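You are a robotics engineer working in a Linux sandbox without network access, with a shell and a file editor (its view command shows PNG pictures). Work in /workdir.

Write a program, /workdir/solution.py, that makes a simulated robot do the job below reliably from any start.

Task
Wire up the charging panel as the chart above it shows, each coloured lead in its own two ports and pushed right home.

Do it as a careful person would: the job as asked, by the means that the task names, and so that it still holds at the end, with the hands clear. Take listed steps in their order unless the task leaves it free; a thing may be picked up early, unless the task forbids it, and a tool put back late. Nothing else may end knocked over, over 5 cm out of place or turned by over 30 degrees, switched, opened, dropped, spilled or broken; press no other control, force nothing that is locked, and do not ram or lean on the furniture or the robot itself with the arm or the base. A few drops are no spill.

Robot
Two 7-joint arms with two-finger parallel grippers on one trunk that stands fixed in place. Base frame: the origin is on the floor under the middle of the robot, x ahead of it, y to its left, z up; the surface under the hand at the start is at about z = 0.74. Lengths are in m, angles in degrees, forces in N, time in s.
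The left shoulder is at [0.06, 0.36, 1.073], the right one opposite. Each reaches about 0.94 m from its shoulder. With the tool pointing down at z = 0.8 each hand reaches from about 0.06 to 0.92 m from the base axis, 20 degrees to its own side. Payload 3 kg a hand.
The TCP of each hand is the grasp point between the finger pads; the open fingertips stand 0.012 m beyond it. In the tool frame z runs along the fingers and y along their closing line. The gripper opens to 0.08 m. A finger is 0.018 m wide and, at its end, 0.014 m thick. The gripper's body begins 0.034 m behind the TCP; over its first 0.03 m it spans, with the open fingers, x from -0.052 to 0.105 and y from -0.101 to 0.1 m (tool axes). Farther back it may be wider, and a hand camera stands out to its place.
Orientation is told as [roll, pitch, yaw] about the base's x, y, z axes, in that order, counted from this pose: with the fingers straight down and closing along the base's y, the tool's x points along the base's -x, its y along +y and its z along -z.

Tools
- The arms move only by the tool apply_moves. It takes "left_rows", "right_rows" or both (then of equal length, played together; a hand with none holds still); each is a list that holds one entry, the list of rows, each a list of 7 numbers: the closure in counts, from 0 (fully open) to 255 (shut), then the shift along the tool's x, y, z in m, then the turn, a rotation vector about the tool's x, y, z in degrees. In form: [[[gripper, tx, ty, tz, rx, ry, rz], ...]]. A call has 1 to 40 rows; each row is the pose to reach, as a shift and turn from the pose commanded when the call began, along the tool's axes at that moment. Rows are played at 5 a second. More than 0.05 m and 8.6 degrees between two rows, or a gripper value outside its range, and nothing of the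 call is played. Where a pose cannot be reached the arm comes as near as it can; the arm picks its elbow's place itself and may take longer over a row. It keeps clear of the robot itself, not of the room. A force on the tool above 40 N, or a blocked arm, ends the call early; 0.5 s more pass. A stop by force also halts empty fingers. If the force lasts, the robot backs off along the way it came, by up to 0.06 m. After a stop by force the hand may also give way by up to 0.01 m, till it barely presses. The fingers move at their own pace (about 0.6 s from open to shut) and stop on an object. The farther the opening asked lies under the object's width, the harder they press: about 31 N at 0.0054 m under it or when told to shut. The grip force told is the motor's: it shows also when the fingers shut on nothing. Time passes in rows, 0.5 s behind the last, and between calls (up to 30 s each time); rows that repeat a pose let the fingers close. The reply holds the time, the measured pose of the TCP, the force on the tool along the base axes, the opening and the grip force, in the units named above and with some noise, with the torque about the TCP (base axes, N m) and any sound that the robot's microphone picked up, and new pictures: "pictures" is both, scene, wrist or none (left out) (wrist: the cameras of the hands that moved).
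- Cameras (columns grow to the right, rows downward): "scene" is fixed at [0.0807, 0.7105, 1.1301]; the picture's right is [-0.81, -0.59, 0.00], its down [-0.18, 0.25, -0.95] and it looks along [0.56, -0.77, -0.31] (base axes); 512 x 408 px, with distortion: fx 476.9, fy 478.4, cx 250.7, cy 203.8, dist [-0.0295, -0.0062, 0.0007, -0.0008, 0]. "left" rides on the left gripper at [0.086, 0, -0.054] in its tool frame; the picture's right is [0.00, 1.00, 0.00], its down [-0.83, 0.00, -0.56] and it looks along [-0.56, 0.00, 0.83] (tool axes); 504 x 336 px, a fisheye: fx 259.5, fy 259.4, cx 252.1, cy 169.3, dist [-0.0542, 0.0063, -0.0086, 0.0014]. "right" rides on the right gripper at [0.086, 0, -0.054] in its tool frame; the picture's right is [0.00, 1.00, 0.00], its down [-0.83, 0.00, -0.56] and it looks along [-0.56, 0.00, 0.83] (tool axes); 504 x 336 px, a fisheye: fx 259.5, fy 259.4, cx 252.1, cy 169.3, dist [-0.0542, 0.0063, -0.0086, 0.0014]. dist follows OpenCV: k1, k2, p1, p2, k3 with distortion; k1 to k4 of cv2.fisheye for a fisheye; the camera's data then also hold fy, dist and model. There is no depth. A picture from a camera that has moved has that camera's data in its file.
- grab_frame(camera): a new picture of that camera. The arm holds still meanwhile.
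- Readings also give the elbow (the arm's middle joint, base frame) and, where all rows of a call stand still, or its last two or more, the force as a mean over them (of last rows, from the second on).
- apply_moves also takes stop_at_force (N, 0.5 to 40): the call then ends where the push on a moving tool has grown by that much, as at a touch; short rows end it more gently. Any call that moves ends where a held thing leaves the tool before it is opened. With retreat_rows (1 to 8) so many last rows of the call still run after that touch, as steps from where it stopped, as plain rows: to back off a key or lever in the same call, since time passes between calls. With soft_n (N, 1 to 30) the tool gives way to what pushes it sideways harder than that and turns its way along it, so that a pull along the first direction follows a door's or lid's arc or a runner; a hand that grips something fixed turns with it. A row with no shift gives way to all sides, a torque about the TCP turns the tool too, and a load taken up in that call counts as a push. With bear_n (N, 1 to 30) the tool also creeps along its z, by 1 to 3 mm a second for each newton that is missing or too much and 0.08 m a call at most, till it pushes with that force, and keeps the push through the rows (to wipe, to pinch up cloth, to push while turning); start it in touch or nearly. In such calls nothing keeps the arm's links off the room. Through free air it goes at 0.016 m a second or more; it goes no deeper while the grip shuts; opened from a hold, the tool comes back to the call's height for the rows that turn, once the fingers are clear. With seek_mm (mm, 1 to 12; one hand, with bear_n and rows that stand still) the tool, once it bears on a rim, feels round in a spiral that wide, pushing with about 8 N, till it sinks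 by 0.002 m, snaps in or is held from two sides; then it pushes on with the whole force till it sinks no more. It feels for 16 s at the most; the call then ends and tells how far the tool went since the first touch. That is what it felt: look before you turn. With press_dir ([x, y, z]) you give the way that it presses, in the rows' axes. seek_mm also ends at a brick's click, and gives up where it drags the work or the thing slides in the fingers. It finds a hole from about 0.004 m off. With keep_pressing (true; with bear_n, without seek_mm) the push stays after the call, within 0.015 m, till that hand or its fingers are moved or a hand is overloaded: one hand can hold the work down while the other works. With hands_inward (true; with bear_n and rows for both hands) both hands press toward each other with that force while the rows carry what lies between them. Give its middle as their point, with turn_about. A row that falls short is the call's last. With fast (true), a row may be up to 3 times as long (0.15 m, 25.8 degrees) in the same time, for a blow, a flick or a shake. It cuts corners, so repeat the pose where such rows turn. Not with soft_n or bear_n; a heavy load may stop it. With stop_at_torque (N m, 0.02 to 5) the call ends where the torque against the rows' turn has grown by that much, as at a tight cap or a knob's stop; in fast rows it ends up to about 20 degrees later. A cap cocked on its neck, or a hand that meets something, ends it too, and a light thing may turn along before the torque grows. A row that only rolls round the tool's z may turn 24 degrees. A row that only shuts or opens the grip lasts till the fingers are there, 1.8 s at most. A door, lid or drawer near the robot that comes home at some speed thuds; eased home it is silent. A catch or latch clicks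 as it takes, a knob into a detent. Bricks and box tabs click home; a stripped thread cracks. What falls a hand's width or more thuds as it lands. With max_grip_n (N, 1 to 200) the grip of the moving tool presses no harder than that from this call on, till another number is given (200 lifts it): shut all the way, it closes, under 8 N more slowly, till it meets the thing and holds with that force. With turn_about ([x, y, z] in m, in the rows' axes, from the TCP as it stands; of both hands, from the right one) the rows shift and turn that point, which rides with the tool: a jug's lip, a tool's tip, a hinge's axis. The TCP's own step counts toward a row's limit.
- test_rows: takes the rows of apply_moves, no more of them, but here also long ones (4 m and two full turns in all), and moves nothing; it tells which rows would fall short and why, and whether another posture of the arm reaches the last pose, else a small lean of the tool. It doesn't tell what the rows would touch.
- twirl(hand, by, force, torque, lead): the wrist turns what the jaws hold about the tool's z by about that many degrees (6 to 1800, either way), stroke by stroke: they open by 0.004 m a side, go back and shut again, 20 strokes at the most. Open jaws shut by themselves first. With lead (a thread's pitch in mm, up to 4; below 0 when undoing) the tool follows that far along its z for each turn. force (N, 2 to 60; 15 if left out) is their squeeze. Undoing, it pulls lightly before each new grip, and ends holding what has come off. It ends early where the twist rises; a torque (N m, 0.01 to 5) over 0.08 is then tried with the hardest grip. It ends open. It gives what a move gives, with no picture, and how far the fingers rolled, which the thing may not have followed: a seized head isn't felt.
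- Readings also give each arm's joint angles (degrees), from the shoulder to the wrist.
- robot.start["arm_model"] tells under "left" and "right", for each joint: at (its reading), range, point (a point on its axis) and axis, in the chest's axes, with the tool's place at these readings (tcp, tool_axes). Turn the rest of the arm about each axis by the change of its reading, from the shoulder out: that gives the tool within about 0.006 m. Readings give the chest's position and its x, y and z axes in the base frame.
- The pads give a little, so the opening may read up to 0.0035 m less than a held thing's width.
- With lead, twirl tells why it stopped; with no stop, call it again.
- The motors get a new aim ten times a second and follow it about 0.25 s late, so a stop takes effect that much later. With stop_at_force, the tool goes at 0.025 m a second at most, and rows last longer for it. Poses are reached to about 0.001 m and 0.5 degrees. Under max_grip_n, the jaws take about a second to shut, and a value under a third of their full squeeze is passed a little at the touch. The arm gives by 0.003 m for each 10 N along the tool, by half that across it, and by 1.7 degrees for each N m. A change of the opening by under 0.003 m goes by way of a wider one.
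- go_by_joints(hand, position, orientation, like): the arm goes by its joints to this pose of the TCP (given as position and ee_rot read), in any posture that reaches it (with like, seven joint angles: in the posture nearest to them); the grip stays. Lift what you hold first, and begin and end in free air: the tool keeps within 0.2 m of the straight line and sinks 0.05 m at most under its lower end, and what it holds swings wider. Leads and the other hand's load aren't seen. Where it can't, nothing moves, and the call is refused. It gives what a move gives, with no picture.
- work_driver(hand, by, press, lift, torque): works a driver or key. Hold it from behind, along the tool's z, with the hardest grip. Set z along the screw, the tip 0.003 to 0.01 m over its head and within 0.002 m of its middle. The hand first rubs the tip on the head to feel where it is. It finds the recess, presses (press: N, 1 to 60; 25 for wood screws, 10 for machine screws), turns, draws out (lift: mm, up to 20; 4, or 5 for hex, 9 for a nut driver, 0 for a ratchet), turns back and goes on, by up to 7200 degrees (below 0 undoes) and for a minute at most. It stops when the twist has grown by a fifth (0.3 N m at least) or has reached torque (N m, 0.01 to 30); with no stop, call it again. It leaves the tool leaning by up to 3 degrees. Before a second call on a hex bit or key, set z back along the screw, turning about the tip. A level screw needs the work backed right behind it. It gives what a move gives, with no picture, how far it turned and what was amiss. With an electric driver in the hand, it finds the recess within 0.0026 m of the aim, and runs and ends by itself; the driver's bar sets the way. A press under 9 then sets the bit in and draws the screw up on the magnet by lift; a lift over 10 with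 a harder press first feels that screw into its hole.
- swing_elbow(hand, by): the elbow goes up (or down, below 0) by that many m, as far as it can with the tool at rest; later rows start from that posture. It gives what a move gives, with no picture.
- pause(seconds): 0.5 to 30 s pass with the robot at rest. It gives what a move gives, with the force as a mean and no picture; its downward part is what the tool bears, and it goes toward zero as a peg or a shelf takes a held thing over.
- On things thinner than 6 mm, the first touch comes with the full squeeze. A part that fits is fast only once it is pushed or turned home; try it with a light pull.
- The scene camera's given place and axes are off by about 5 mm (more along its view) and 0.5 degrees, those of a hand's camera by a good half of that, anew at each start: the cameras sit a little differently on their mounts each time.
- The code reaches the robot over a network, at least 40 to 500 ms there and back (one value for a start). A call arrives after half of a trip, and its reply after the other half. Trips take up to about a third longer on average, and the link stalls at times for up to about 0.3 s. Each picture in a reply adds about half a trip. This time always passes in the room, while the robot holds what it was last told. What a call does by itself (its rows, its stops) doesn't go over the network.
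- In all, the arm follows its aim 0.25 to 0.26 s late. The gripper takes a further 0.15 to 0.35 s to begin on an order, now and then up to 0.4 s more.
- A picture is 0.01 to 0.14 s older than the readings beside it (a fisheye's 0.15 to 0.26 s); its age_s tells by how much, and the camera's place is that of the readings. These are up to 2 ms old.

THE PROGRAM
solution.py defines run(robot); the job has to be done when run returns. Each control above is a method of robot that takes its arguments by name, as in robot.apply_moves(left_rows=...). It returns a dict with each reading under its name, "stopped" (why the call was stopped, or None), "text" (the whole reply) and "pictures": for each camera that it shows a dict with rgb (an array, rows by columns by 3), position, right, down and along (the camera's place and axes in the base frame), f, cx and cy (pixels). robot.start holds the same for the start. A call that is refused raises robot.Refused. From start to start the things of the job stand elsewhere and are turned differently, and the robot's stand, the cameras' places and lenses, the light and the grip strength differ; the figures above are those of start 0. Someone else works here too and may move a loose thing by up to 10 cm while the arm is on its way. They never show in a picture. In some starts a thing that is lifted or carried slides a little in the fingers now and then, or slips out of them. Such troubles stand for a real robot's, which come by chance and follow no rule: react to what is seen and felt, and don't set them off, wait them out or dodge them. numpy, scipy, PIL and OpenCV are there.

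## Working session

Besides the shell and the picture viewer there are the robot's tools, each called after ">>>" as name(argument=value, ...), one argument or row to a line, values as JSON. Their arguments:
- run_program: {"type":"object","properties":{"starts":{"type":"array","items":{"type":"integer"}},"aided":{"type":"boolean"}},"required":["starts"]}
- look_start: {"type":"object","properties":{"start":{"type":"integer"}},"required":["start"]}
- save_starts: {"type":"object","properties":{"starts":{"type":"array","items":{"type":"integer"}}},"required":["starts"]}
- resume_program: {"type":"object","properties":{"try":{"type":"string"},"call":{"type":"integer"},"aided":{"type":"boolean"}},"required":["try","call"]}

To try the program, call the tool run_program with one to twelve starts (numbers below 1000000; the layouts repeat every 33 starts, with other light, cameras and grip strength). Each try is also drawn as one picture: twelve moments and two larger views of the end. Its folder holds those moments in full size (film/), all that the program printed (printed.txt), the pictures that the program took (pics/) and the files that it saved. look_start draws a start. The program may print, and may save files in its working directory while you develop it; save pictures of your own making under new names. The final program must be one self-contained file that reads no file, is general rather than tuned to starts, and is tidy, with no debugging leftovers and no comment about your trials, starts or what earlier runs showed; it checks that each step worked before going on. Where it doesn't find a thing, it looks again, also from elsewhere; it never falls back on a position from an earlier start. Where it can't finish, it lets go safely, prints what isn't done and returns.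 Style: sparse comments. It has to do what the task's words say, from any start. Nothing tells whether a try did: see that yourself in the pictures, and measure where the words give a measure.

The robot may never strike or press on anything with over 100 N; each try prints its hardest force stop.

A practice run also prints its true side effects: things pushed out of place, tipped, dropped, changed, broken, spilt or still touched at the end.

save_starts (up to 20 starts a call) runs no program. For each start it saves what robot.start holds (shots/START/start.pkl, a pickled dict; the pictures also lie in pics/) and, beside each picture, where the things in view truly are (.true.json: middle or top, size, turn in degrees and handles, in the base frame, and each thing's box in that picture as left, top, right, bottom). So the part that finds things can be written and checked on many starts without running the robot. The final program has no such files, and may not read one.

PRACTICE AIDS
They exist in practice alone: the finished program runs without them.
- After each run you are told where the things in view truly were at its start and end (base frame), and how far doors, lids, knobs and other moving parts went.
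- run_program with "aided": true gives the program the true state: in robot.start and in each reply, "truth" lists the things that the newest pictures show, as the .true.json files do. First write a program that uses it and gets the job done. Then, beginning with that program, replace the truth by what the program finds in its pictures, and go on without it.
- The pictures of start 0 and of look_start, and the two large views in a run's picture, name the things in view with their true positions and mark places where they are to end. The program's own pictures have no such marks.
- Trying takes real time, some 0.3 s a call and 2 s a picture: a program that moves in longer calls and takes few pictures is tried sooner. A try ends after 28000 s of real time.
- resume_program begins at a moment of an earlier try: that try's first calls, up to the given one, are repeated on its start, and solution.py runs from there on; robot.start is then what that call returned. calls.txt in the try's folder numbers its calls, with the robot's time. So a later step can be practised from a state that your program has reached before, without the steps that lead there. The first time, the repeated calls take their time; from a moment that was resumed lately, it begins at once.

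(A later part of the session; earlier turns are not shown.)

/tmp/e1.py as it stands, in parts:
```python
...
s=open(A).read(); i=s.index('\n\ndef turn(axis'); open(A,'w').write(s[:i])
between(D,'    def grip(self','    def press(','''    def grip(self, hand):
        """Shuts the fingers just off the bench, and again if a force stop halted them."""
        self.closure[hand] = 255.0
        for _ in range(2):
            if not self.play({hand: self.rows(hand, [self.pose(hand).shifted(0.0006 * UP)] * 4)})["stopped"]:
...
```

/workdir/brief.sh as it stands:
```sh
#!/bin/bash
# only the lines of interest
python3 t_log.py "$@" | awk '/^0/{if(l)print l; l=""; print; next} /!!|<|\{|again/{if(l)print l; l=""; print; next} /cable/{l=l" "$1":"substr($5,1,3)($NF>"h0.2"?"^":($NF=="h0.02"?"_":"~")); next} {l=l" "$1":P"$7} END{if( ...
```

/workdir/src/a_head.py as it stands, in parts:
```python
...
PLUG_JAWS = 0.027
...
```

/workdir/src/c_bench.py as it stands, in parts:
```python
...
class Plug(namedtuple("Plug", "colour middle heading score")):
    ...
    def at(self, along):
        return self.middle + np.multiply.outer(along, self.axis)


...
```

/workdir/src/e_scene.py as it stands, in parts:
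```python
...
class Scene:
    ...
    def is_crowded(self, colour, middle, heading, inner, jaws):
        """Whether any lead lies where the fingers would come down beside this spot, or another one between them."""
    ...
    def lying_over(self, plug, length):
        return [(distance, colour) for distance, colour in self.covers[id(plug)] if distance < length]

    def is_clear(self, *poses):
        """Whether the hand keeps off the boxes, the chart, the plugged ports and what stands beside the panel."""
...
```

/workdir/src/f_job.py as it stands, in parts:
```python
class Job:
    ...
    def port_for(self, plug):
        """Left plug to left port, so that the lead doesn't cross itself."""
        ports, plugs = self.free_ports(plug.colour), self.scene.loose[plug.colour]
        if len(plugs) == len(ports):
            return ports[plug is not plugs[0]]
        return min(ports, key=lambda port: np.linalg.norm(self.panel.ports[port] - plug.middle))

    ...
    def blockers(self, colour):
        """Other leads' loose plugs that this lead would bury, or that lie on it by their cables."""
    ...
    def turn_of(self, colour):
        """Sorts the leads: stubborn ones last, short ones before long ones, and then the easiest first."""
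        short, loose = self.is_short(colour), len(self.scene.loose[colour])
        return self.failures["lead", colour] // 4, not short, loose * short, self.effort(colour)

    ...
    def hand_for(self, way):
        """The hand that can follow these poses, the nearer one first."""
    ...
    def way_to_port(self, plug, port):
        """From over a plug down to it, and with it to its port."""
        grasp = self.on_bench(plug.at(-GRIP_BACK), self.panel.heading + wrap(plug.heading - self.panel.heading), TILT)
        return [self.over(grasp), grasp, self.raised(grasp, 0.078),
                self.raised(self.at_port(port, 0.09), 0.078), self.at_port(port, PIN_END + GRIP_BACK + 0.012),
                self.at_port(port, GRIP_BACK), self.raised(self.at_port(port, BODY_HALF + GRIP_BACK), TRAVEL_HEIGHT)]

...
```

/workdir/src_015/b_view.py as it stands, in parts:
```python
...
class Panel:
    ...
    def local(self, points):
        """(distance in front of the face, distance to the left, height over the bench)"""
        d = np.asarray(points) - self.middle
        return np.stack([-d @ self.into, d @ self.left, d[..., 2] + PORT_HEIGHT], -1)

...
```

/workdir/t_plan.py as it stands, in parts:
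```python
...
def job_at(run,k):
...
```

>>> run_program(
  starts=[33002,36303,39604,42905,46206,49507,52808,56109,59410,62711,66013,69318],
  aided=false,
)

```text
start 33002: the program ran to its end; ended at 589 s after 252 calls; force stops 0; side effects: none; picture: runs/021_start33002/film.png
truly, at the start (base frame, m): red patch lead middle [0.549, -0.065, 0.743]; red banana plug middle [0.645, -0.01, 0.747], turned 98.0 degrees; red banana plug middle [0.656, -0.089, 0.747], turned 98.0 degrees; yellow patch lead middle [0.485, 0.181, 0.743]; yellow banana plug middle [0.64, 0.242, 0.747], turned 83.0 degrees; yellow banana plug middle [0.621, 0.087, 0.748], turned 83.0 degrees; blue patch lead middle [0.589, 0.096, 0.743]; blue banana plug middle [0.696, 0.125, 0.747], turned 84.0 degrees; blue banana plug middle [0.687, 0.046, 0.747], turned 84.0 degrees; black patch lead middle [0.498, -0.207, 0.743]; black banana plug middle [0.577, -0.061, 0.748], turned 124.0 degrees; black banana plug middle [0.663, -0.192, 0.747], turned 123.0 degrees; wire guard middle [0.61, 0.49, 0.783], turned 90.0 degrees; wet cell middle [0.55, -0.453, 0.792], turned -94.0 degrees; swivel hook middle [0.505, 0.495, 0.767], turned -90.0 degrees; wet cell middle [0.655, -0.452, 0.792], turned -88.0 degrees
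truly, at the end (base frame, m): red patch lead middle [0.642, 0.199, 0.775]; red banana plug middle [0.743, 0.253, 0.786], turned 90.0 degrees; red banana plug middle [0.743, 0.144, 0.786], turned 91.0 degrees; yellow patch lead middle [0.63, 0.134, 0.76]; yellow banana plug middle [0.743, 0.312, 0.786], turned 90.0 degrees; yellow banana plug middle [0.743, -0.044, 0.786], turned 90.0 degrees; blue patch lead middle [0.642, -0.155, 0.775]; blue banana plug middle [0.743, -0.101, 0.786], turned 90.0 degrees; blue banana plug middle [0.743, -0.208, 0.786], turned 90.0 degrees; black patch lead middle [0.63, -0.09, 0.759]; black banana plug middle [0.743, 0.086, 0.786], turned 90.0 degrees; black banana plug middle [0.743, -0.266, 0.786], turned 90.0 degrees; bulb middle [0.51, 0.6, 0.773], turned 90.0 degrees; wet cell middle [0.55, -0.537, 0.792], turned -87.0 degrees; lamp globe middle [0.675, 0.575, 0.774], turned 90.0 degrees; blue cell carrier middle [0.645, -0.773, 0.812], turned -90.0 degrees
All four leads are in their ports and pushed home.

start 36303: the program ran to its end; ended at 902 s after 383 calls; force stops 0; side effects: none; picture: runs/021_start36303/film.png
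truly, at the start (base frame, m): red patch lead middle [0.618, -0.177, 0.743]; red banana plug middle [0.672, -0.081, 0.747], turned 130.0 degrees; red banana plug middle [0.723, -0.143, 0.747], turned 130.0 degrees; yellow patch lead middle [0.577, 0.259, 0.743]; yellow banana plug middle [0.74, 0.286, 0.747], turned 71.0 degrees; yellow banana plug middle [0.69, 0.139, 0.747], turned 71.0 degrees; blue patch lead middle [0.616, 0.057, 0.743]; blue banana plug middle [0.725, 0.077, 0.747], turned 79.0 degrees; blue banana plug middle [0.71, -0.002, 0.747], turned 79.0 degrees; black patch lead middle [0.539, -0.33, 0.743]; black banana plug middle [0.659, -0.216, 0.747], turned 105.0 degrees; black banana plug middle [0.7, -0.366, 0.747], turned 105.0 degrees; wet cell middle [0.6, -0.503, 0.792], turned -94.0 degrees; wire guard middle [0.66, 0.44, 0.783], turned 90.0 degrees
truly, at the end (base frame, m): red patch lead middle [0.692, 0.151, 0.777]; red banana plug middle [0.793, 0.203, 0.786], turned 90.0 degrees; red banana plug middle [0.793, 0.094, 0.786], turned 90.0 degrees; yellow patch lead middle [0.68, 0.085, 0.759]; yellow banana plug middle [0.793, 0.261, 0.786], turned 90.0 degrees; yellow banana plug middle [0.793, -0.093, 0.786], turned 90.0 degrees; blue patch lead middle [0.692, -0.205, 0.776]; blue banana plug middle [0.793, -0.151, 0.786], turned 90.0 degrees; blue banana plug middle [0.793, -0.258, 0.786], turned 90.0 degrees; black patch lead middle [0.679, -0.14, 0.76]; black banana plug middle [0.793, 0.037, 0.786], turned 90.0 degrees; black banana plug middle [0.793, -0.316, 0.786], turned 90.0 degrees; wet cell middle [0.6, -0.587, 0.792], turned -87.0 degrees; bulb middle [0.56, 0.55, 0.773], turned 90.0 degrees; dry cell middle [0.59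, 0.84, 0.765], turned -65.0 degrees; wet cell middle [0.705, -0.587, 0.792], turned 86.0 degrees
All four leads are in their ports and pushed home.

start 39604: the program ran to its end; ended at 685 s after 291 calls; force stops 0; side effects: none; picture: runs/021_start39604/film.png
truly, at the start (base frame, m): red patch lead middle [0.635, -0.104, 0.743]; red banana plug middle [0.733, -0.052, 0.747], turned 97.0 degrees; red banana plug middle [0.742, -0.132, 0.747], turned 97.0 degrees; yellow patch lead middle [0.585, 0.188, 0.743]; yellow banana plug middle [0.731, 0.266, 0.747], turned 90.0 degrees; yellow banana plug middle [0.73, 0.11, 0.747], turned 90.0 degrees; blue patch lead middle [0.642, 0.042, 0.743]; blue banana plug middle [0.748, 0.073, 0.747], turned 85.0 degrees; blue banana plug middle [0.741, -0.007, 0.747], turned 85.0 degrees; black patch lead middle [0.525, -0.281, 0.743]; black banana plug middle [0.664, -0.19, 0.747], turned 95.0 degrees; black banana plug middle [0.677, -0.345, 0.747], turned 95.0 degrees; wire guard middle [0.66, 0.44, 0.783], turned 90.0 degrees; swivel hook middle [0.555, 0.445, 0.767], turned -90.0 degrees; wet cell middle [0.6, -0.502, 0.792], turned -94.0 degrees; bulb middle [0.56, 0.55, 0.773], turned 90.0 degrees
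truly, at the end (base frame, m): red patch lead middle [0.691, 0.149, 0.778]; red banana plug middle [0.793, 0.204, 0.786], turned 90.0 degrees; red banana plug middle [0.793, 0.095, 0.786], turned 91.0 degrees; yellow patch lead middle [0.68, 0.085, 0.759]; yellow banana plug middle [0.793, 0.262, 0.786], turned 90.0 degrees; yellow banana plug middle [0.793, -0.093, 0.786], turned 90.0 degrees; blue patch lead middle [0.692, -0.205, 0.777]; blue banana plug middle [0.793, -0.151, 0.786], turned 89.0 degrees; blue banana plug middle [0.793, -0.258, 0.786], turned 90.0 degrees; black patch lead middle [0.679, -0.14, 0.76]; black banana plug middle [0.793, 0.037, 0.786], turned 90.0 degrees; black banana plug middle [0.793, -0.316, 0.786], turned 90.0 degrees; wet cell middle [0.6, -0.587, 0.792], turned -87.0 degrees; bulb middle [0.56, 0.55, 0.773], turned 90.0 degrees; wet cell middle [0.6, -0.502, 0.792], turned -94.0 degrees; dry cell middle [0.59, 0.84, 0.765], turned -65.0 degrees
All four leads are in their ports and pushed home.

start 42905: the program ran to its end; ended at 615 s after 259 calls; force stops 0; side effects: none; picture: runs/021_start42905/film.png
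truly, at the start (base frame, m): red patch lead middle [0.567, 0.001, 0.743]; red banana plug middle [0.669, 0.044, 0.747], turned 92.0 degrees; red banana plug middle [0.672, -0.036, 0.747], turned 92.0 degrees; yellow patch lead middle [0.551, 0.325, 0.743]; yellow banana plug middle [0.712, 0.366, 0.747], turned 76.0 degrees; yellow banana plug middle [0.674, 0.214, 0.747], turned 76.0 degrees; blue patch lead middle [0.592, 0.133, 0.743]; blue banana plug middle [0.696, 0.17, 0.747], turned 88.0 degrees; blue banana plug middle [0.694, 0.09, 0.747], turned 88.0 degrees; black patch lead middle [0.522, -0.141, 0.743]; black banana plug middle [0.676, -0.08, 0.747], turned 83.0 degrees; black banana plug middle [0.658, -0.235, 0.747], turned 83.0 degrees; wire guard middle [0.66, 0.54, 0.783], turned 90.0 degrees; swivel hook middle [0.555, 0.545, 0.767], turned -90.0 degrees; wet cell middle [0.6, -0.403, 0.792], turned -94.0 degrees; wet cell middle [0.705, -0.402, 0.792], turned -88.0 degrees
truly, at the end (base frame, m): red patch lead middle [0.692, 0.249, 0.776]; red banana plug middle [0.793, 0.303, 0.786], turned 90.0 degrees; red banana plug middle [0.793, 0.194, 0.786], turned 90.0 degrees; yellow patch lead middle [0.68, 0.183, 0.76]; yellow banana plug middle [0.793, 0.361, 0.786], turned 91.0 degrees; yellow banana plug middle [0.793, 0.006, 0.786], turned 91.0 degrees; blue patch lead middle [0.693, -0.105, 0.771]; blue banana plug middle [0.793, -0.051, 0.786], turned 90.0 degrees; blue banana plug middle [0.793, -0.158, 0.786], turned 90.0 degrees; black patch lead middle [0.679, -0.041, 0.759]; black banana plug middle [0.793, 0.136, 0.786], turned 90.0 degrees; black banana plug middle [0.793, -0.216, 0.786], turned 90.0 degrees; bulb middle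 [0.56, 0.65, 0.773], turned 90.0 degrees; swivel hook middle [0.555, 0.545, 0.767], turned -90.0 degrees; blue cell carrier middle [0.695, -0.723, 0.812], turned -90.0 degrees; lamp globe middle [0.725, 0.625, 0.774], turned 90.0 degrees
All four leads are in their ports and pushed home.

start 46206: the program ran to its end; ended at 643 s after 277 calls; force stops 0; side effects: none; picture: runs/021_start46206/film.png
truly, at the start (base frame, m): red patch lead middle [0.475, -0.08, 0.744]; red banana plug middle [0.584, -0.066, 0.748], turned 77.0 degrees; red banana plug middle [0.565, -0.144, 0.747], turned 76.0 degrees; yellow patch lead middle [0.533, 0.18, 0.743]; yellow banana plug middle [0.697, 0.207, 0.747], turned 71.0 degrees; yellow banana plug middle [0.646, 0.059, 0.747], turned 71.0 degrees; blue patch lead middle [0.563, -0.035, 0.743]; blue banana plug middle [0.672, -0.018, 0.747], turned 78.0 degrees; blue banana plug middle [0.655, -0.096, 0.747], turned 78.0 degrees; black patch lead middle [0.449, -0.224, 0.743]; black banana plug middle [0.614, -0.207, 0.747], turned 68.0 degrees; black banana plug middle [0.555, -0.352, 0.747], turned 68.0 degrees; wet cell middle [0.55, -0.602, 0.792], turned -94.0 degrees; wet cell middle [0.655, -0.602, 0.792], turned -88.0 degrees; wire guard middle [0.61, 0.34, 0.783], turned 90.0 degrees
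truly, at the end (base frame, m): red patch lead middle [0.642, 0.05, 0.774]; red banana plug middle [0.743, 0.104, 0.786], turned 90.0 degrees; red banana plug middle [0.743, -0.005, 0.786], turned 90.0 degrees; yellow patch lead middle [0.629, -0.015, 0.76]; yellow banana plug middle [0.743, 0.162, 0.786], turned 90.0 degrees; yellow banana plug middle [0.743, -0.193, 0.786], turned 90.0 degrees; blue patch lead middle [0.642, -0.305, 0.776]; blue banana plug middle [0.743, -0.251, 0.786], turned 90.0 degrees; blue banana plug middle [0.743, -0.358, 0.786], turned 90.0 degrees; black patch lead middle [0.629, -0.24, 0.759]; black banana plug middle [0.743, -0.063, 0.786], turned 90.0 degrees; black banana plug middle [0.743, -0.416, 0.786], turned 90.0 degrees; wet cell middle [0.55, -0.687, 0.792], turned -87.0 degrees; wet cell middle [0.55, -0.602, 0.792], turned -94.0 degrees; dry cell middle [0.54, 0.74, 0.765], turned -65.0 degrees; wet cell middle [0.655, -0.687, 0.792], turned 86.0 degrees
All four leads are in their ports and pushed home.

start 49507: the program ran to its end; ended at 652 s after 254 calls; force stops 0; side effects: none; picture: runs/021_start49507/film.png
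truly, at the start (base frame, m): red patch lead middle [0.574, -0.039, 0.743]; red banana plug middle [0.656, 0.035, 0.747], turned 111.0 degrees; red banana plug middle [0.684, -0.04, 0.747], turned 111.0 degrees; yellow patch lead middle [0.456, 0.147, 0.743]; yellow banana plug middle [0.579, 0.259, 0.747], turned 104.0 degrees; yellow banana plug middle [0.617, 0.107, 0.748], turned 104.0 degrees; blue patch lead middle [0.599, 0.116, 0.743]; blue banana plug middle [0.701, 0.157, 0.747], turned 90.0 degrees; blue banana plug middle [0.702, 0.077, 0.747], turned 90.0 degrees; black patch lead middle [0.495, -0.097, 0.744]; black banana plug middle [0.658, -0.118, 0.748], turned 54.0 degrees; black banana plug middle [0.569, -0.247, 0.747], turned 54.0 degrees; wet cell middle [0.55, -0.403, 0.792], turned -94.0 degrees; wet cell middle [0.655, -0.402, 0.792], turned -88.0 degrees; swivel hook middle [0.505, 0.545, 0.767], turned -90.0 degrees; wire guard middle [0.61, 0.54, 0.783], turned 90.0 degrees
truly, at the end (base frame, m): red patch lead middle [0.641, 0.249, 0.777]; red banana plug middle [0.743, 0.303, 0.786], turned 90.0 degrees; red banana plug middle [0.743, 0.194, 0.786], turned 90.0 degrees; yellow patch lead middle [0.63, 0.184, 0.76]; yellow banana plug middle [0.743, 0.361, 0.786], turned 90.0 degrees; yellow banana plug middle [0.743, 0.006, 0.786], turned 90.0 degrees; blue patch lead middle [0.641, -0.105, 0.777]; blue banana plug middle [0.743, -0.051, 0.786], turned 89.0 degrees; blue banana plug middle [0.743, -0.158, 0.786], turned 90.0 degrees; black patch lead middle [0.63, -0.04, 0.759]; black banana plug middle [0.743, 0.136, 0.786], turned 90.0 degrees; black banana plug middle [0.743, -0.216, 0.786], turned 90.0 degrees; bulb middle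 [0.51, 0.65, 0.773], turned 90.0 degrees; lamp globe middle [0.675, 0.625, 0.774], turned 90.0 degrees; blue cell carrier middle [0.645, -0.723, 0.812], turned -90.0 degrees; wire guard middle [0.61, 0.54, 0.783], turned 90.0 degrees
All four leads are in their ports and pushed home.

start 52808: the program ran to its end; ended at 650 s after 274 calls; force stops 0; side effects: none; picture: runs/021_start52808/film.png
truly, at the start (base frame, m): red patch lead middle [0.572, -0.028, 0.744]; red banana plug middle [0.681, -0.006, 0.747], turned 80.0 degrees; red banana plug middle [0.667, -0.085, 0.747], turned 80.0 degrees; yellow patch lead middle [0.568, 0.281, 0.743]; yellow banana plug middle [0.727, 0.328, 0.747], turned 78.0 degrees; yellow banana plug middle [0.695, 0.176, 0.747], turned 78.0 degrees; blue patch lead middle [0.586, 0.092, 0.743]; blue banana plug middle [0.691, 0.127, 0.747], turned 87.0 degrees; blue banana plug middle [0.687, 0.047, 0.747], turned 87.0 degrees; black patch lead middle [0.592, -0.119, 0.743]; black banana plug middle [0.751, -0.072, 0.747], turned 78.0 degrees; black banana plug middle [0.719, -0.225, 0.747], turned 78.0 degrees; wire guard middle [0.66, 0.49, 0.783], turned 90.0 degrees; swivel hook middle [0.555, 0.495, 0.767], turned -90.0 degrees
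truly, at the end (base frame, m): red patch lead middle [0.692, 0.2, 0.776]; red banana plug middle [0.793, 0.253, 0.786], turned 90.0 degrees; red banana plug middle [0.793, 0.144, 0.786], turned 90.0 degrees; yellow patch lead middle [0.68, 0.135, 0.759]; yellow banana plug middle [0.793, 0.311, 0.786], turned 90.0 degrees; yellow banana plug middle [0.793, -0.043, 0.786], turned 89.0 degrees; blue patch lead middle [0.692, -0.155, 0.773]; blue banana plug middle [0.793, -0.101, 0.786], turned 90.0 degrees; blue banana plug middle [0.793, -0.208, 0.786], turned 90.0 degrees; black patch lead middle [0.679, -0.091, 0.76]; black banana plug middle [0.793, 0.086, 0.786], turned 91.0 degrees; black banana plug middle [0.793, -0.266, 0.786], turned 90.0 degrees; bulb middle [0.56, 0.6, 0.773], turned 90.0 degrees; wet cell middle [0.6, -0.537, 0.792], turned -87.0 degrees; blue cell carrier middle [0.695, -0.773, 0.812], turned -90.0 degrees; lamp globe middle [0.725, 0.575, 0.774], turned 90.0 degrees
All four leads are in their ports and pushed home.

start 56109: the program ran to its end; ended at 624 s after 257 calls; force stops 0; side effects: none; picture: runs/021_start56109/film.png
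truly, at the start (base frame, m): red patch lead middle [0.579, -0.173, 0.743]; red banana plug middle [0.689, -0.159, 0.747], turned 76.0 degrees; red banana plug middle [0.669, -0.237, 0.747], turned 76.0 degrees; yellow patch lead middle [0.576, 0.04, 0.744]; yellow banana plug middle [0.692, 0.157, 0.747], turned 108.0 degrees; yellow banana plug middle [0.74, 0.008, 0.747], turned 106.0 degrees; blue patch lead middle [0.622, -0.06, 0.744]; blue banana plug middle [0.729, -0.035, 0.748], turned 81.0 degrees; blue banana plug middle [0.719, -0.115, 0.747], turned 83.0 degrees; black patch lead middle [0.488, -0.278, 0.743]; black banana plug middle [0.653, -0.289, 0.747], turned 58.0 degrees; black banana plug middle [0.57, -0.421, 0.747], turned 58.0 degrees; wire guard middle [0.66, 0.34, 0.783], turned 90.0 degrees; swivel hook middle [0.555, 0.345, 0.767], turned -90.0 degrees; lamp globe middle [0.725, 0.425, 0.774], turned 90.0 degrees; wet cell middle [0.6, -0.603, 0.792], turned -94.0 degrees
truly, at the end (base frame, m): red patch lead middle [0.691, 0.05, 0.776]; red banana plug middle [0.793, 0.103, 0.786], turned 90.0 degrees; red banana plug middle [0.793, -0.005, 0.786], turned 89.0 degrees; yellow patch lead middle [0.68, -0.016, 0.759]; yellow banana plug middle [0.793, 0.161, 0.786], turned 91.0 degrees; yellow banana plug middle [0.793, -0.194, 0.786], turned 90.0 degrees; blue patch lead middle [0.692, -0.305, 0.774]; blue banana plug middle [0.793, -0.252, 0.786], turned 90.0 degrees; blue banana plug middle [0.793, -0.359, 0.786], turned 90.0 degrees; black patch lead middle [0.679, -0.24, 0.76]; black banana plug middle [0.793, -0.063, 0.786], turned 90.0 degrees; black banana plug middle [0.793, -0.417, 0.786], turned 90.0 degrees; wet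 cell middle [0.6, -0.687, 0.792], turned -87.0 degrees; wet cell middle [0.6, -0.603, 0.792], turned -94.0 degrees; dry cell middle [0.59, 0.74, 0.765], turned -65.0 degrees; wet cell middle [0.705, -0.687, 0.792], turned 86.0 degrees
All four leads are in their ports and pushed home.

start 59410: the program ran to its end; ended at 597 s after 251 calls; force stops 0; side effects: none; picture: runs/021_start59410/film.png
truly, at the start (base frame, m): red patch lead middle [0.541, -0.018, 0.743]; red banana plug middle [0.615, 0.065, 0.747], turned 117.0 degrees; red banana plug middle [0.651, -0.007, 0.747], turned 117.0 degrees; yellow patch lead middle [0.53, 0.237, 0.743]; yellow banana plug middle [0.647, 0.354, 0.747], turned 107.0 degrees; yellow banana plug middle [0.693, 0.205, 0.747], turned 107.0 degrees; blue patch lead middle [0.588, 0.083, 0.743]; blue banana plug middle [0.694, 0.122, 0.747], turned 85.0 degrees; blue banana plug middle [0.687, 0.043, 0.747], turned 85.0 degrees; black patch lead middle [0.46, -0.266, 0.743]; black banana plug middle [0.571, -0.143, 0.747], turned 110.0 degrees; black banana plug middle [0.623, -0.29, 0.747], turned 110.0 degrees; wet cell middle [0.55, -0.452, 0.792], turned -94.0 degrees; wire guard middle [0.61, 0.49, 0.783], turned 90.0 degrees; swivel hook middle [0.505, 0.495, 0.767], turned -90.0 degrees; wet cell middle [0.655, -0.452, 0.792], turned -88.0 degrees
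truly, at the end (base frame, m): red patch lead middle [0.641, 0.199, 0.777]; red banana plug middle [0.743, 0.254, 0.786], turned 90.0 degrees; red banana plug middle [0.743, 0.145, 0.786], turned 90.0 degrees; yellow patch lead middle [0.629, 0.134, 0.76]; yellow banana plug middle [0.743, 0.312, 0.786], turned 90.0 degrees; yellow banana plug middle [0.743, -0.043, 0.786], turned 90.0 degrees; blue patch lead middle [0.643, -0.162, 0.776]; blue banana plug middle [0.743, -0.101, 0.786], turned 90.0 degrees; blue banana plug middle [0.743, -0.208, 0.786], turned 90.0 degrees; black patch lead middle [0.629, -0.091, 0.759]; black banana plug middle [0.743, 0.087, 0.786], turned 91.0 degrees; black banana plug middle [0.743, -0.266, 0.786], turned 90.0 degrees; bulb middle [0.51, 0.6, 0.773], turned 90.0 degrees; wet cell middle [0.55, -0.537, 0.792], turned -87.0 degrees; lamp globe middle [0.675, 0.575, 0.774], turned 90.0 degrees; blue cell carrier middle [0.645, -0.772, 0.812], turned -90.0 degrees
All four leads are in their ports and pushed home.

start 62711: the program ran to its end; ended at 607 s after 252 calls; force stops 0; side effects: none; picture: runs/021_start62711/film.png
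truly, at the start (base frame, m): red patch lead middle [0.541, 0.052, 0.743]; red banana plug middle [0.647, 0.085, 0.747], turned 86.0 degrees; red banana plug middle [0.641, 0.005, 0.747], turned 86.0 degrees; yellow patch lead middle [0.585, 0.279, 0.743]; yellow banana plug middle [0.733, 0.354, 0.747], turned 89.0 degrees; yellow banana plug middle [0.729, 0.198, 0.747], turned 89.0 degrees; blue patch lead middle [0.635, 0.105, 0.743]; blue banana plug middle [0.743, 0.126, 0.747], turned 80.0 degrees; blue banana plug middle [0.729, 0.047, 0.747], turned 80.0 degrees; black patch lead middle [0.513, -0.104, 0.743]; black banana plug middle [0.673, -0.063, 0.747], turned 76.0 degrees; black banana plug middle [0.636, -0.214, 0.747], turned 76.0 degrees; wire guard middle [0.66, 0.49, 0.783], turned 90.0 degrees; swivel hook middle [0.555, 0.495, 0.767], turned -90.0 degrees; wet cell middle [0.705, -0.452, 0.792], turned -88.0 degrees; wet cell middle [0.6, -0.453, 0.792], turned -94.0 degrees
truly, at the end (base frame, m): red patch lead middle [0.692, 0.2, 0.774]; red banana plug middle [0.793, 0.253, 0.786], turned 90.0 degrees; red banana plug middle [0.793, 0.145, 0.786], turned 90.0 degrees; yellow patch lead middle [0.68, 0.134, 0.76]; yellow banana plug middle [0.793, 0.311, 0.786], turned 90.0 degrees; yellow banana plug middle [0.793, -0.044, 0.786], turned 90.0 degrees; blue patch lead middle [0.692, -0.155, 0.777]; blue banana plug middle [0.793, -0.101, 0.786], turned 90.0 degrees; blue banana plug middle [0.793, -0.208, 0.786], turned 90.0 degrees; black patch lead middle [0.679, -0.09, 0.759]; black banana plug middle [0.793, 0.086, 0.786], turned 90.0 degrees; black banana plug middle [0.793, -0.266, 0.786], turned 90.0 degrees; bulb middle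 [0.56, 0.6, 0.773], turned 90.0 degrees; wet cell middle [0.6, -0.537, 0.792], turned -87.0 degrees; blue cell carrier middle [0.695, -0.773, 0.812], turned -90.0 degrees; wet cell middle [0.705, -0.537, 0.792], turned 86.0 degrees
All four leads are in their ports and pushed home.

start 66013: the program ran to its end; ended at 621 s after 253 calls; force stops 0; side effects: none; picture: runs/021_start66013/film.png
truly, at the start (base frame, m): red patch lead middle [0.578, -0.01, 0.743]; red banana plug middle [0.689, -0.008, 0.747], turned 70.0 degrees; red banana plug middle [0.661, -0.083, 0.747], turned 69.0 degrees; yellow patch lead middle [0.514, 0.235, 0.743]; yellow banana plug middle [0.66, 0.315, 0.747], turned 91.0 degrees; yellow banana plug middle [0.661, 0.159, 0.747], turned 91.0 degrees; blue patch lead middle [0.568, 0.037, 0.745]; blue banana plug middle [0.645, 0.114, 0.747], turned 116.0 degrees; blue banana plug middle [0.68, 0.043, 0.748], turned 111.0 degrees; black patch lead middle [0.534, -0.138, 0.743]; black banana plug middle [0.698, -0.16, 0.747], turned 54.0 degrees; black banana plug middle [0.607, -0.286, 0.747], turned 54.0 degrees; wet cell middle [0.655, -0.452, 0.792], turned -88.0 degrees; wet cell middle [0.55, -0.453, 0.792], turned -94.0 degrees; wet cell middle [0.76, -0.452, 0.792], turned 94.0 degrees; wet cell middle [0.655, -0.537, 0.792], turned 86.0 degrees
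truly, at the end (base frame, m): red patch lead middle [0.642, 0.199, 0.776]; red banana plug middle [0.743, 0.253, 0.786], turned 90.0 degrees; red banana plug middle [0.743, 0.144, 0.786], turned 90.0 degrees; yellow patch lead middle [0.63, 0.134, 0.759]; yellow banana plug middle [0.743, 0.311, 0.786], turned 90.0 degrees; yellow banana plug middle [0.743, -0.044, 0.786], turned 90.0 degrees; blue patch lead middle [0.643, -0.154, 0.771]; blue banana plug middle [0.743, -0.101, 0.786], turned 89.0 degrees; blue banana plug middle [0.743, -0.208, 0.786], turned 90.0 degrees; black patch lead middle [0.629, -0.091, 0.76]; black banana plug middle [0.743, 0.086, 0.786], turned 90.0 degrees; black banana plug middle [0.743, -0.266, 0.786], turned 90.0 degrees; bulb middle [0.51, 0.6, 0.773], turned 90.0 degrees; wet cell middle [0.55, -0.537, 0.792], turned -87.0 degrees; lamp globe middle [0.675, 0.575, 0.774], turned 90.0 degrees; blue cell carrier middle [0.645, -0.773, 0.812], turned -90.0 degrees
All four leads are in their ports and pushed home.

start 69318: the program ran to its end; ended at 659 s after 292 calls; force stops 0; side effects: none; picture: runs/021_start69318/film.png
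truly, at the start (base frame, m): red patch lead middle [0.568, -0.17, 0.743]; red banana plug middle [0.658, -0.106, 0.747], turned 104.0 degrees; red banana plug middle [0.678, -0.183, 0.747], turned 104.0 degrees; yellow patch lead middle [0.449, 0.025, 0.743]; yellow banana plug middle [0.575, 0.133, 0.747], turned 102.0 degrees; yellow banana plug middle [0.608, -0.02, 0.747], turned 102.0 degrees; blue patch lead middle [0.587, -0.006, 0.743]; blue banana plug middle [0.694, 0.025, 0.747], turned 85.0 degrees; blue banana plug middle [0.686, -0.055, 0.747], turned 85.0 degrees; black patch lead middle [0.548, -0.363, 0.743]; black banana plug middle [0.692, -0.282, 0.747], turned 91.0 degrees; black banana plug middle [0.695, -0.438, 0.747], turned 91.0 degrees; wet cell middle [0.55, -0.552, 0.792], turned -94.0 degrees; wet cell middle [0.655, -0.552, 0.792], turned -88.0 degrees; swivel hook middle [0.505, 0.395, 0.767], turned -90.0 degrees; wire guard middle [0.61, 0.39, 0.783], turned 90.0 degrees
truly, at the end (base frame, m): red patch lead middle [0.642, 0.1, 0.774]; red banana plug middle [0.743, 0.154, 0.786], turned 90.0 degrees; red banana plug middle [0.743, 0.045, 0.786], turned 90.0 degrees; yellow patch lead middle [0.631, 0.034, 0.76]; yellow banana plug middle [0.743, 0.212, 0.786], turned 90.0 degrees; yellow banana plug middle [0.743, -0.143, 0.786], turned 90.0 degrees; blue patch lead middle [0.642, -0.254, 0.775]; blue banana plug middle [0.743, -0.201, 0.786], turned 90.0 degrees; blue banana plug middle [0.743, -0.308, 0.786], turned 90.0 degrees; black patch lead middle [0.629, -0.19, 0.759]; black banana plug middle [0.743, -0.013, 0.786], turned 89.0 degrees; black banana plug middle [0.743, -0.366, 0.786], turned 90.0 degrees; wet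 cell middle [0.55, -0.637, 0.792], turned -87.0 degrees; wet cell middle [0.655, -0.637, 0.792], turned 86.0 degrees; wet cell middle [0.55, -0.552, 0.792], turned -94.0 degrees; dry cell middle [0.54, 0.79, 0.765], turned -65.0 degrees
All four leads are in their ports and pushed home.
```

```bash
cd /workdir && ./brief.sh '021_*'
```

```text
021_start33002 589s All four leads are in their ports and pushed home. 
 #1:bla~ #2:P0 #3:red^ #4:P1 #5:P2 #6:yel~ #7:P7 #8:blu^ #9:P6 #10:P5 #11:P3 #12:P4
021_start36303 902s All four leads are in their ports and pushed home. 
 #1:yel~ #2:red^ #3:P1 #4:P2 #5:bla~ #6:blu^ #7:P6 #8:P5 #9:bla~ #10:P0 #11:yel~ #12:yel~ #13:yel~ #14:yel~ #15:yel~ #16:P4 #17:bla~ #18:P7 #19:P3
021_start39604 685s All four leads are in their ports and pushed home. 
 #1:yel~ #2:red^ #3:P1 #4:P2 #5:bla~ #6:blu^ #7:P6 #8:P5 #9:bla~ #10:P0 #11:yel~ #12:P4 #13:P7 #14:P3
021_start42905 615s All four leads are in their ports and pushed home. 
 #1:yel~ #2:red^ #3:P1 #4:P2 #5:bla~ #6:blu^ #7:P6 #8:P5 #9:P7 #10:P3 #11:P0 #12:P4
021_start46206 643s All four leads are in their ports and pushed home. 
 #1:yel~ #2:red^ #3:P1 #4:P2 #5:P7 #6:blu^ #7:P6 #8:P5
 #9 c174 t417 plug black right 3 fit0.92 !! a hand fell short of its goal Ur
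 #10:P3 #11:yel_ #12:P0 #13:P4
021_start49507 652s All four leads are in their ports and pushed home. 
 #1:bla~ #2:P0 #3:red^ #4:P1 #5:P2 #6:yel~ #7:blu^ #8:P6 #9:P5 #10:P7 #11:P3 #12:P4
021_start52808 650s All four leads are in their ports and pushed home. 
 #1:yel~ #2:red^ #3:P1 #4:red~ #5:P2 #6:P7 #7:blu^ #8:P6 #9:P5 #10:bla~ #11:P0 #12:P4 #13:P3
021_start56109 624s All four leads are in their ports and pushed home. 
 #1:bla~ #2:blu^ #3:P6 #4:P5 #5:yel~ #6:red^ #7:P1 #8:P2 #9:P0 #10:P4 #11:P7 #12:P3
021_start59410 597s All four leads are in their ports and pushed home. 
 #1:yel~ #2:red^ #3:P1 #4:P2 #5:bla~ #6:blu^ #7:P6 #8:P5 #9:P7 #10:P3 #11:P0 #12:P4
021_start62711 607s All four leads are in their ports and pushed home. 
 #1:yel~ #2:red^ #3:P1 #4:P2 #5:P7 #6:blu^ #7:P6 #8:P5 #9:P3 #10:yel_ #11:P0 #12:P4
021_start66013 621s All four leads are in their ports and pushed home. 
 #1:bla~ #2:blu^ #3:P6 #4:P5 #5:yel~ #6:red^ #7:P1 #8:P2 #9:P0 #10:P4 #11:P7 #12:P3
021_start69318 659s All four leads are in their ports and pushed home. 
 #1:P0 #2:red^ #3:P1 #4:P2 #5:yel~ #6:bla~ #7:blu^ #8:P6 #9:P5 #10:bla~ #11:P4 #12:bla~ #13:P7 #14:P3
```

View /workdir/runs/021_start36303/film.png

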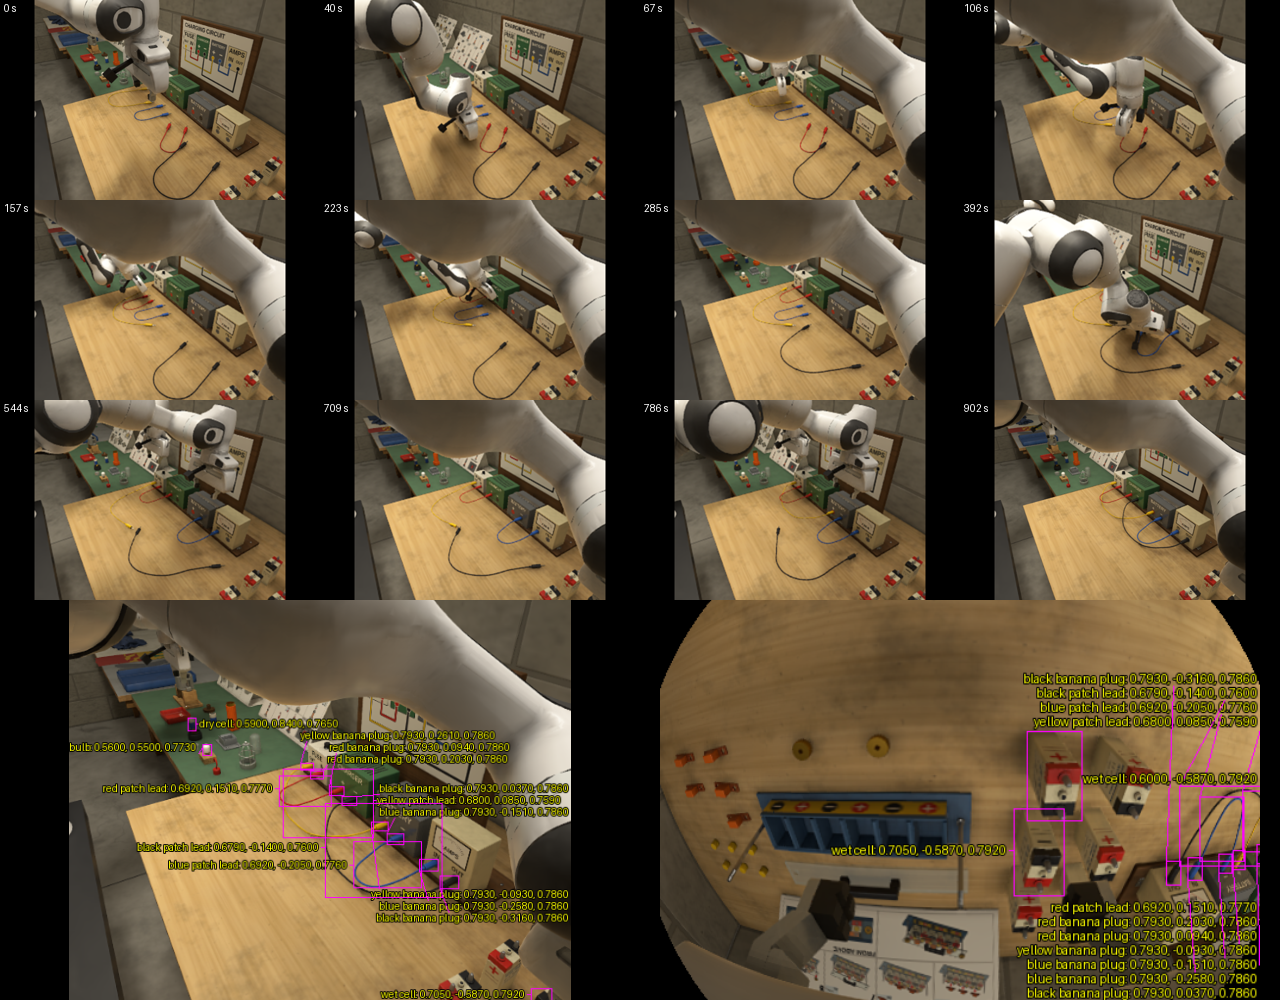

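```bash
cd /workdir && python3 t_log.py 021_start36303 | cut -c1-220; cat t_plan.py; cat t_show.py; cat t_calls.py
```

```text
021_start36303 902s All four leads are in their ports and pushed home. 
 #1 c20 t60 cable yellow l [0.16 0.18]->[0.25 0.02] h0.07
 #2 c37 t101 cable red l [ 0.22 -0.18]->[0.25 0.2 ] h0.28
 #3 c53 t149 plug red left 1 fit1.00 [snap -1.8] [snap -1.9]
 #4 c74 t195 plug red left 2 fit0.94 [snap 1.5] [snap 1.3]
 #5 c96 t244 cable black r [ 0.19 -0.2 ]->[ 0.19 -0.06] h0.07
 #6 c114 t285 cable blue r [0.24 0.1 ]->[ 0.25 -0.18] h0.28
 #7 c132 t334 plug blue right 6 fit0.92 [snap -3.0] [snap -3.1]
 #8 c152 t382 plug blue right 5 fit0.94 [snap -3.6] [snap -3.7]
 #9 c173 t429 cable black r [ 0.19 -0.06]->[ 0.31 -0.04] h0.07
 #10 c190 t467 plug yellow left 0 fit1.00 [snap -1.9] [snap -2.0]
 #11 c211 t513 cable yellow l [0.24 0.04]->[0.32 0.08] h0.08
 #12 c229 t552 cable yellow l [0.31 0.09]->[0.36 0.06] h0.08
 #13 c247 t590 cable yellow r [0.34 0.06]->[0.31 0.06] h0.07
 #14 c265 t631 cable yellow l [0.3  0.07]->[0.35 0.06] h0.07
 #15 c282 t668 cable yellow r [0.34 0.06]->[0.3  0.07] h0.07
 #16 c300 t709 plug yellow right 4 fit1.00 [snap -1.1] [snap -1.3]
 #17 c323 t759 cable black r [ 0.15 -0.32]->[ 0.13 -0.3 ] h0.07
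 #18 c339 t795 plug black right 7 fit0.96 [snap -0.5] [snap -0.8]
 #19 c360 t842 plug black right 3 fit1.00 [snap -2.5] [snap -2.7]
from dev import *
NOTES=[]
class Acted(Exception): pass
def note(*a):
    if a[0]=='act': raise Acted(a)
exec(source())
def job_at(run,k):
    L=load(run); cal=[e[1] for e in L if e[0]=='note' and e[1][0]=='cal'][-1]
    class R: start=L[0][2]; Refused=KeyError
    j=Job(R); j.panel=Panel(*cal[1]); j.mounts=cal[2]; j.chart={'red':(1,2),'blue':(5,6),'yellow':(0,4),'black':(3,7)}
    j.lengths={'red':0.29,'blue':0.29,'yellow':0.48,'black':0.48}
    i=[i for i,e in enumerate(L) if e[0]=='note' and e[1][0]=='survey'][k]; j.tried=L[i][1][1]
    V=[View(p,c,j.mounts[c]) for x in L[i+1:i+3] for c,p in x[2]['pictures'].items()]
    j.layers=[Layer(v,j.panel) for v in V]; j.scene=Scene(j.layers,j.chart,j.tried); j.home=set(j.scene.plugged)
    j.arms.reaches=lambda hand,way: all(0.31<np.hypot(*((p.position-0.29*p.axes[:,2])[:2]-[0.06,0.36*SIDE[hand]]))<0.76 for p in way)
    return j
def plan(j):
    try: j.step()
    except Acted as a: return a.args[0]
    except Trouble as t: return t
from dev import *
exec(source('abc'))
def surveys(L):
    """yields (time, truth, layers) for every survey in a log"""
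    cal=[e[1] for e in L if e[0]=='note' and e[1][0]=='cal'][-1]; P=Panel(*cal[1]); M=cal[2]
    for i,e in enumerate(L):
        if e[0]=='note' and e[1][0]=='survey':
            pics=[(c,p,x[2]) for x in L[i+1:i+9] if x[0]!='note' for c,p in x[2]['pictures'].items() if c!='scene'][:4]
            if len(pics)==4: yield pics[0][2]['time_s'],P,[View(p,c,M[c]) for c,p,_ in pics],[x for _,_,x in pics]
def top(P,V,px=0.0015,h=0.005):
    G=grid(P.world(-0.07,0.46,h),-px*P.left,-px*P.into,int(0.92/px),int(0.53/px)); acc=0;w=0
    for v in V:
        k=v.sees(v.project(G))/np.linalg.norm(G-v.position,axis=2)**40
        acc=acc+v.sample(G)*k[...,None]; w=w+k
    return (acc/(w[...,None]+1e-9)).astype(np.uint8)[...,::-1].copy()
if __name__=='__main__':
    ims=[];lab=[]
    for a in sys.argv[3:]:
        r,_,sl=a.partition(':'); S=list(surveys(load(r))); idx=eval('list(range(len(S)))['+(sl or ':')+']')
        for k in idx:
            t,P,V,_=S[k]; ims.append(top(P,V,float(sys.argv[2])/1000)); lab.append(f'{r} #{k} t={t}')
    mont(ims,'v/m.png',int(sys.argv[1]),1,lab)
from dev import *
import re
def calls(run,a,b,n=230):
    L=[e for e in pickle.load(open(glob.glob(f'runs/{run}')[0]+'/log.pkl','rb')) if e[0]!='note']
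    for i in range(a,min(b+1,len(L))):
        name,kw,r=L[i]
        hs=[h for h in ('left','right') if h+'_rows' in kw] or ['left','right']
        o={k:(np.round(v,2).tolist() if k=='press_dir' else v) for k,v in kw.items() if 'rows' not in k and k!='press_dir'}
        s=f'c{i} {name[:4]} {o} '
        if name=='apply_moves':
            for h in hs: s+=f"{h[0]} n{len(kw[h+'_rows'][0])} g{kw[h+'_rows'][0][-1][0]:.0f} p{np.round(r[h+'_position'],3).tolist()} r{np.round(r[h+'_ee_rot']).astype(int).tolist()} F{np.round(r[h+'_wrist_force']).astype(int).tolist()} w{1e3*r[h+'_width']:.1f} "
        t=[l for l in r.get('text','').split('\n') if l and not re.match(r'(time_s|left_|right_|chest|pict|left joints|right joints)',l)]
        print(s,'|',' '.join(t)[:n])
if __name__=='__main__': calls(sys.argv[1],int(sys.argv[2]),int(sys.argv[3]),int(sys.argv[4]) if len(sys.argv)>4 else 230)
```

```bash
cd /workdir && python3 t_calls.py 021_start46206 172 196 | cut -c1-260
```

```text
c172 appl {'pictures': 'wrist'} l n7 g0 p[0.562, 0.063, 0.989] r[0, 36, 0] F[0, 0, 0] w80.0 r n7 g0 p[0.56, -0.316, 0.99] r[0, 36, 0] F[0, 0, 0] w80.1  | 
c173 appl {} l n14 g0 p[0.541, 0.679, 1.001] r[0, 0, 0] F[0, 1, 0] w80.0 r n14 g0 p[0.54, -0.68, 0.999] r[0, 0, 0] F[0, -1, -1] w80.1  | 
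c174 test {}  | every row is in reach
c175 appl {} r n11 g169 p[0.6, -0.196, 0.915] r[0, -28, 17] F[0, -1, -1] w27.1  | 
c176 appl {'pictures': 'wrist'} r n4 g169 p[0.6, -0.202, 0.86] r[0, -28, 17] F[0, 0, 0] w27.1  | 
c177 appl {'pictures': 'wrist'} r n4 g169 p[0.6, -0.202, 0.806] r[0, -28, 17] F[0, 0, 0] w27.1  | 
c178 appl {} r n3 g169 p[0.599, -0.198, 0.777] r[0, -28, 17] F[0, -1, 0] w27.1  | 
c179 appl {'stop_at_force': 8} r n4 g169 p[0.6, -0.2, 0.759] r[0, -28, 16] F[0, 0, 0] w27.1  | 
c180 appl {'stop_at_force': 3} r n5 g169 p[0.601, -0.199, 0.756] r[0, -28, 16] F[0, 0, 0] w27.1  | 
c181 appl {'stop_at_force': 3} r n2 g169 p[0.6, -0.2, 0.755] r[0, -28, 17] F[1, 1, -1] w27.1  | 
c182 appl {} r n4 g255 p[0.6, -0.2, 0.756] r[0, -28, 17] F[0, 0, 1] w13.6  | 
c183 test {}  | every row is in reach
c184 appl {} r n12 g255 p[0.661, -0.062, 0.819] r[0, -28, 0] F[1, 0, 0] w13.6  | 
c185 appl {} r n5 g255 p[0.682, -0.063, 0.799] r[0, -28, 0] F[0, 0, 0] w13.6  | right hand out of reach, approached as far as the arm can: row 4 (row 4: joint 5, 6 at its end (1 is at the shoulder); short by 0.011 m and 1.0 degrees)
c186 appl {} r n3 g255 p[0.686, -0.064, 0.796] r[0, -29, 0] F[0, 0, 0] w13.6  | right hand out of reach, approached as far as the arm can: row 2 (row 2: joint 5, 6 at its end (1 is at the shoulder); short by 0.006 m and 1.0 degrees)
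c187 appl {} r n19 g255 p[0.598, -0.198, 0.762] r[0, -28, 16] F[1, 0, 0] w13.6  | 
c188 appl {} r n3 g169 p[0.597, -0.199, 0.762] r[0, -28, 16] F[0, 0, 0] w26.6  | 
c189 appl {} r n3 g169 p[0.591, -0.199, 0.792] r[0, -28, 16] F[0, 0, 1] w26.6  | 
c190 appl {} r n5 g169 p[0.591, -0.199, 0.94] r[0, -28, 16] F[0, 0, 0] w26.6  | 
c191 appl {} l n11 g0 p[0.54, 0.68, 1.0] r[0, 0, 0] F[0, -1, 0] w80.0 r n11 g169 p[0.578, -0.322, 0.955] r[0, -21, 12] F[0, 0, 1] w26.6  | right hand out of reach, approached as far as the arm can: row 3 (row 3: joint 5, 6 at its end (1 is at the shoulder); sh
c192 go_b {'hand': 'right', 'position': [0.54, -0.68, 1.0], 'orientation': [0, 0, 0], 'like': [-33.0, 10.0, 0.0, 117.0, 0.0, 53.0, -33.0]}  | 
c193 appl {'pictures': 'wrist'} l n21 g0 p[0.681, 0.064, 0.993] r[0, 8, 0] F[0, 0, 1] w80.0 r n21 g0 p[0.681, -0.316, 0.99] r[0, 8, 0] F[-1, 0, 0] w79.8  | 
c194 appl {'pictures': 'wrist'} l n7 g0 p[0.56, 0.062, 0.99] r[0, 36, 0] F[0, 0, 0] w80.0 r n7 g0 p[0.561, -0.318, 0.989] r[0, 36, 0] F[-1, 0, 1] w79.8  | 
c195 appl {} l n14 g0 p[0.543, 0.68, 1.002] r[0, 0, 0] F[1, 0, 0] w80.0 r n14 g0 p[0.54, -0.679, 0.999] r[0, 0, 0] F[0, 0, 0] w79.8  | 
c196 test {}  | every row is in reach
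```

```bash
cd /workdir && python3 t_show.py 3 1.8 021_start36303:11:17 && python3 - <<'EOF'
from t_plan import *
for k in range(11,17):
    j=job_at('021_start36303',k); s=j.scene
    for p in s.loose['yellow']:
        port=j.port_for(p); way=j.way_to_port(p,port)
        print(k,np.round(j.panel.local(p.middle),3),round(p.heading),round(p.score,2),'crowded',s.is_crowded(p.colour,p.at(-0.01),p.heading,0.012,PLUG_JAWS),'over',s.lying_over(p,0.03),'clear',s.is_clear(*way[1:4]),'hand',j.hand_for(way),'blockers',[(b.colour,np.round(j.panel.local(b.middle),2)) for b in j.blockers('yellow')],[(b.colour,np.round(j.panel.local(b.middle),2)) for b in j.blockers('black')], j.turn_of('yellow'), j.turn_of('black'))
EOF
```

```text
11 [ 0.208 -0.002  0.009] -55 0.76 crowded True over [] clear True hand right blockers [] [('yellow', array([ 0.21, -0.  ,  0.01]))] (0, True, np.int64(0), 0.0) (0, True, np.int64(0), np.float64(1.0))
12 [0.294 0.038 0.008] -71 0.82 crowded True over [] clear True hand right blockers [] [] (0, True, np.int64(0), 0.0) (0, True, np.int64(0), 0.0)
13 [0.344 0.017 0.009] -89 0.76 crowded True over [] clear True hand right blockers [] [] (0, True, np.int64(0), 0.0) (0, True, np.int64(0), 0.0)
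14 [0.277 0.029 0.008] -62 0.83 crowded True over [] clear True hand right blockers [] [] (0, True, np.int64(0), 0.0) (0, True, np.int64(0), 0.0)
15 [0.338 0.017 0.009] -86 0.75 crowded True over [] clear True hand right blockers [] [] (0, True, np.int64(0), 0.0) (0, True, np.int64(0), 0.0)
16 [0.272 0.034 0.008] -63 0.81 crowded False over [] clear True hand right blockers [] [] (0, True, np.int64(0), 0.0) (0, True, np.int64(0), 0.0)
```

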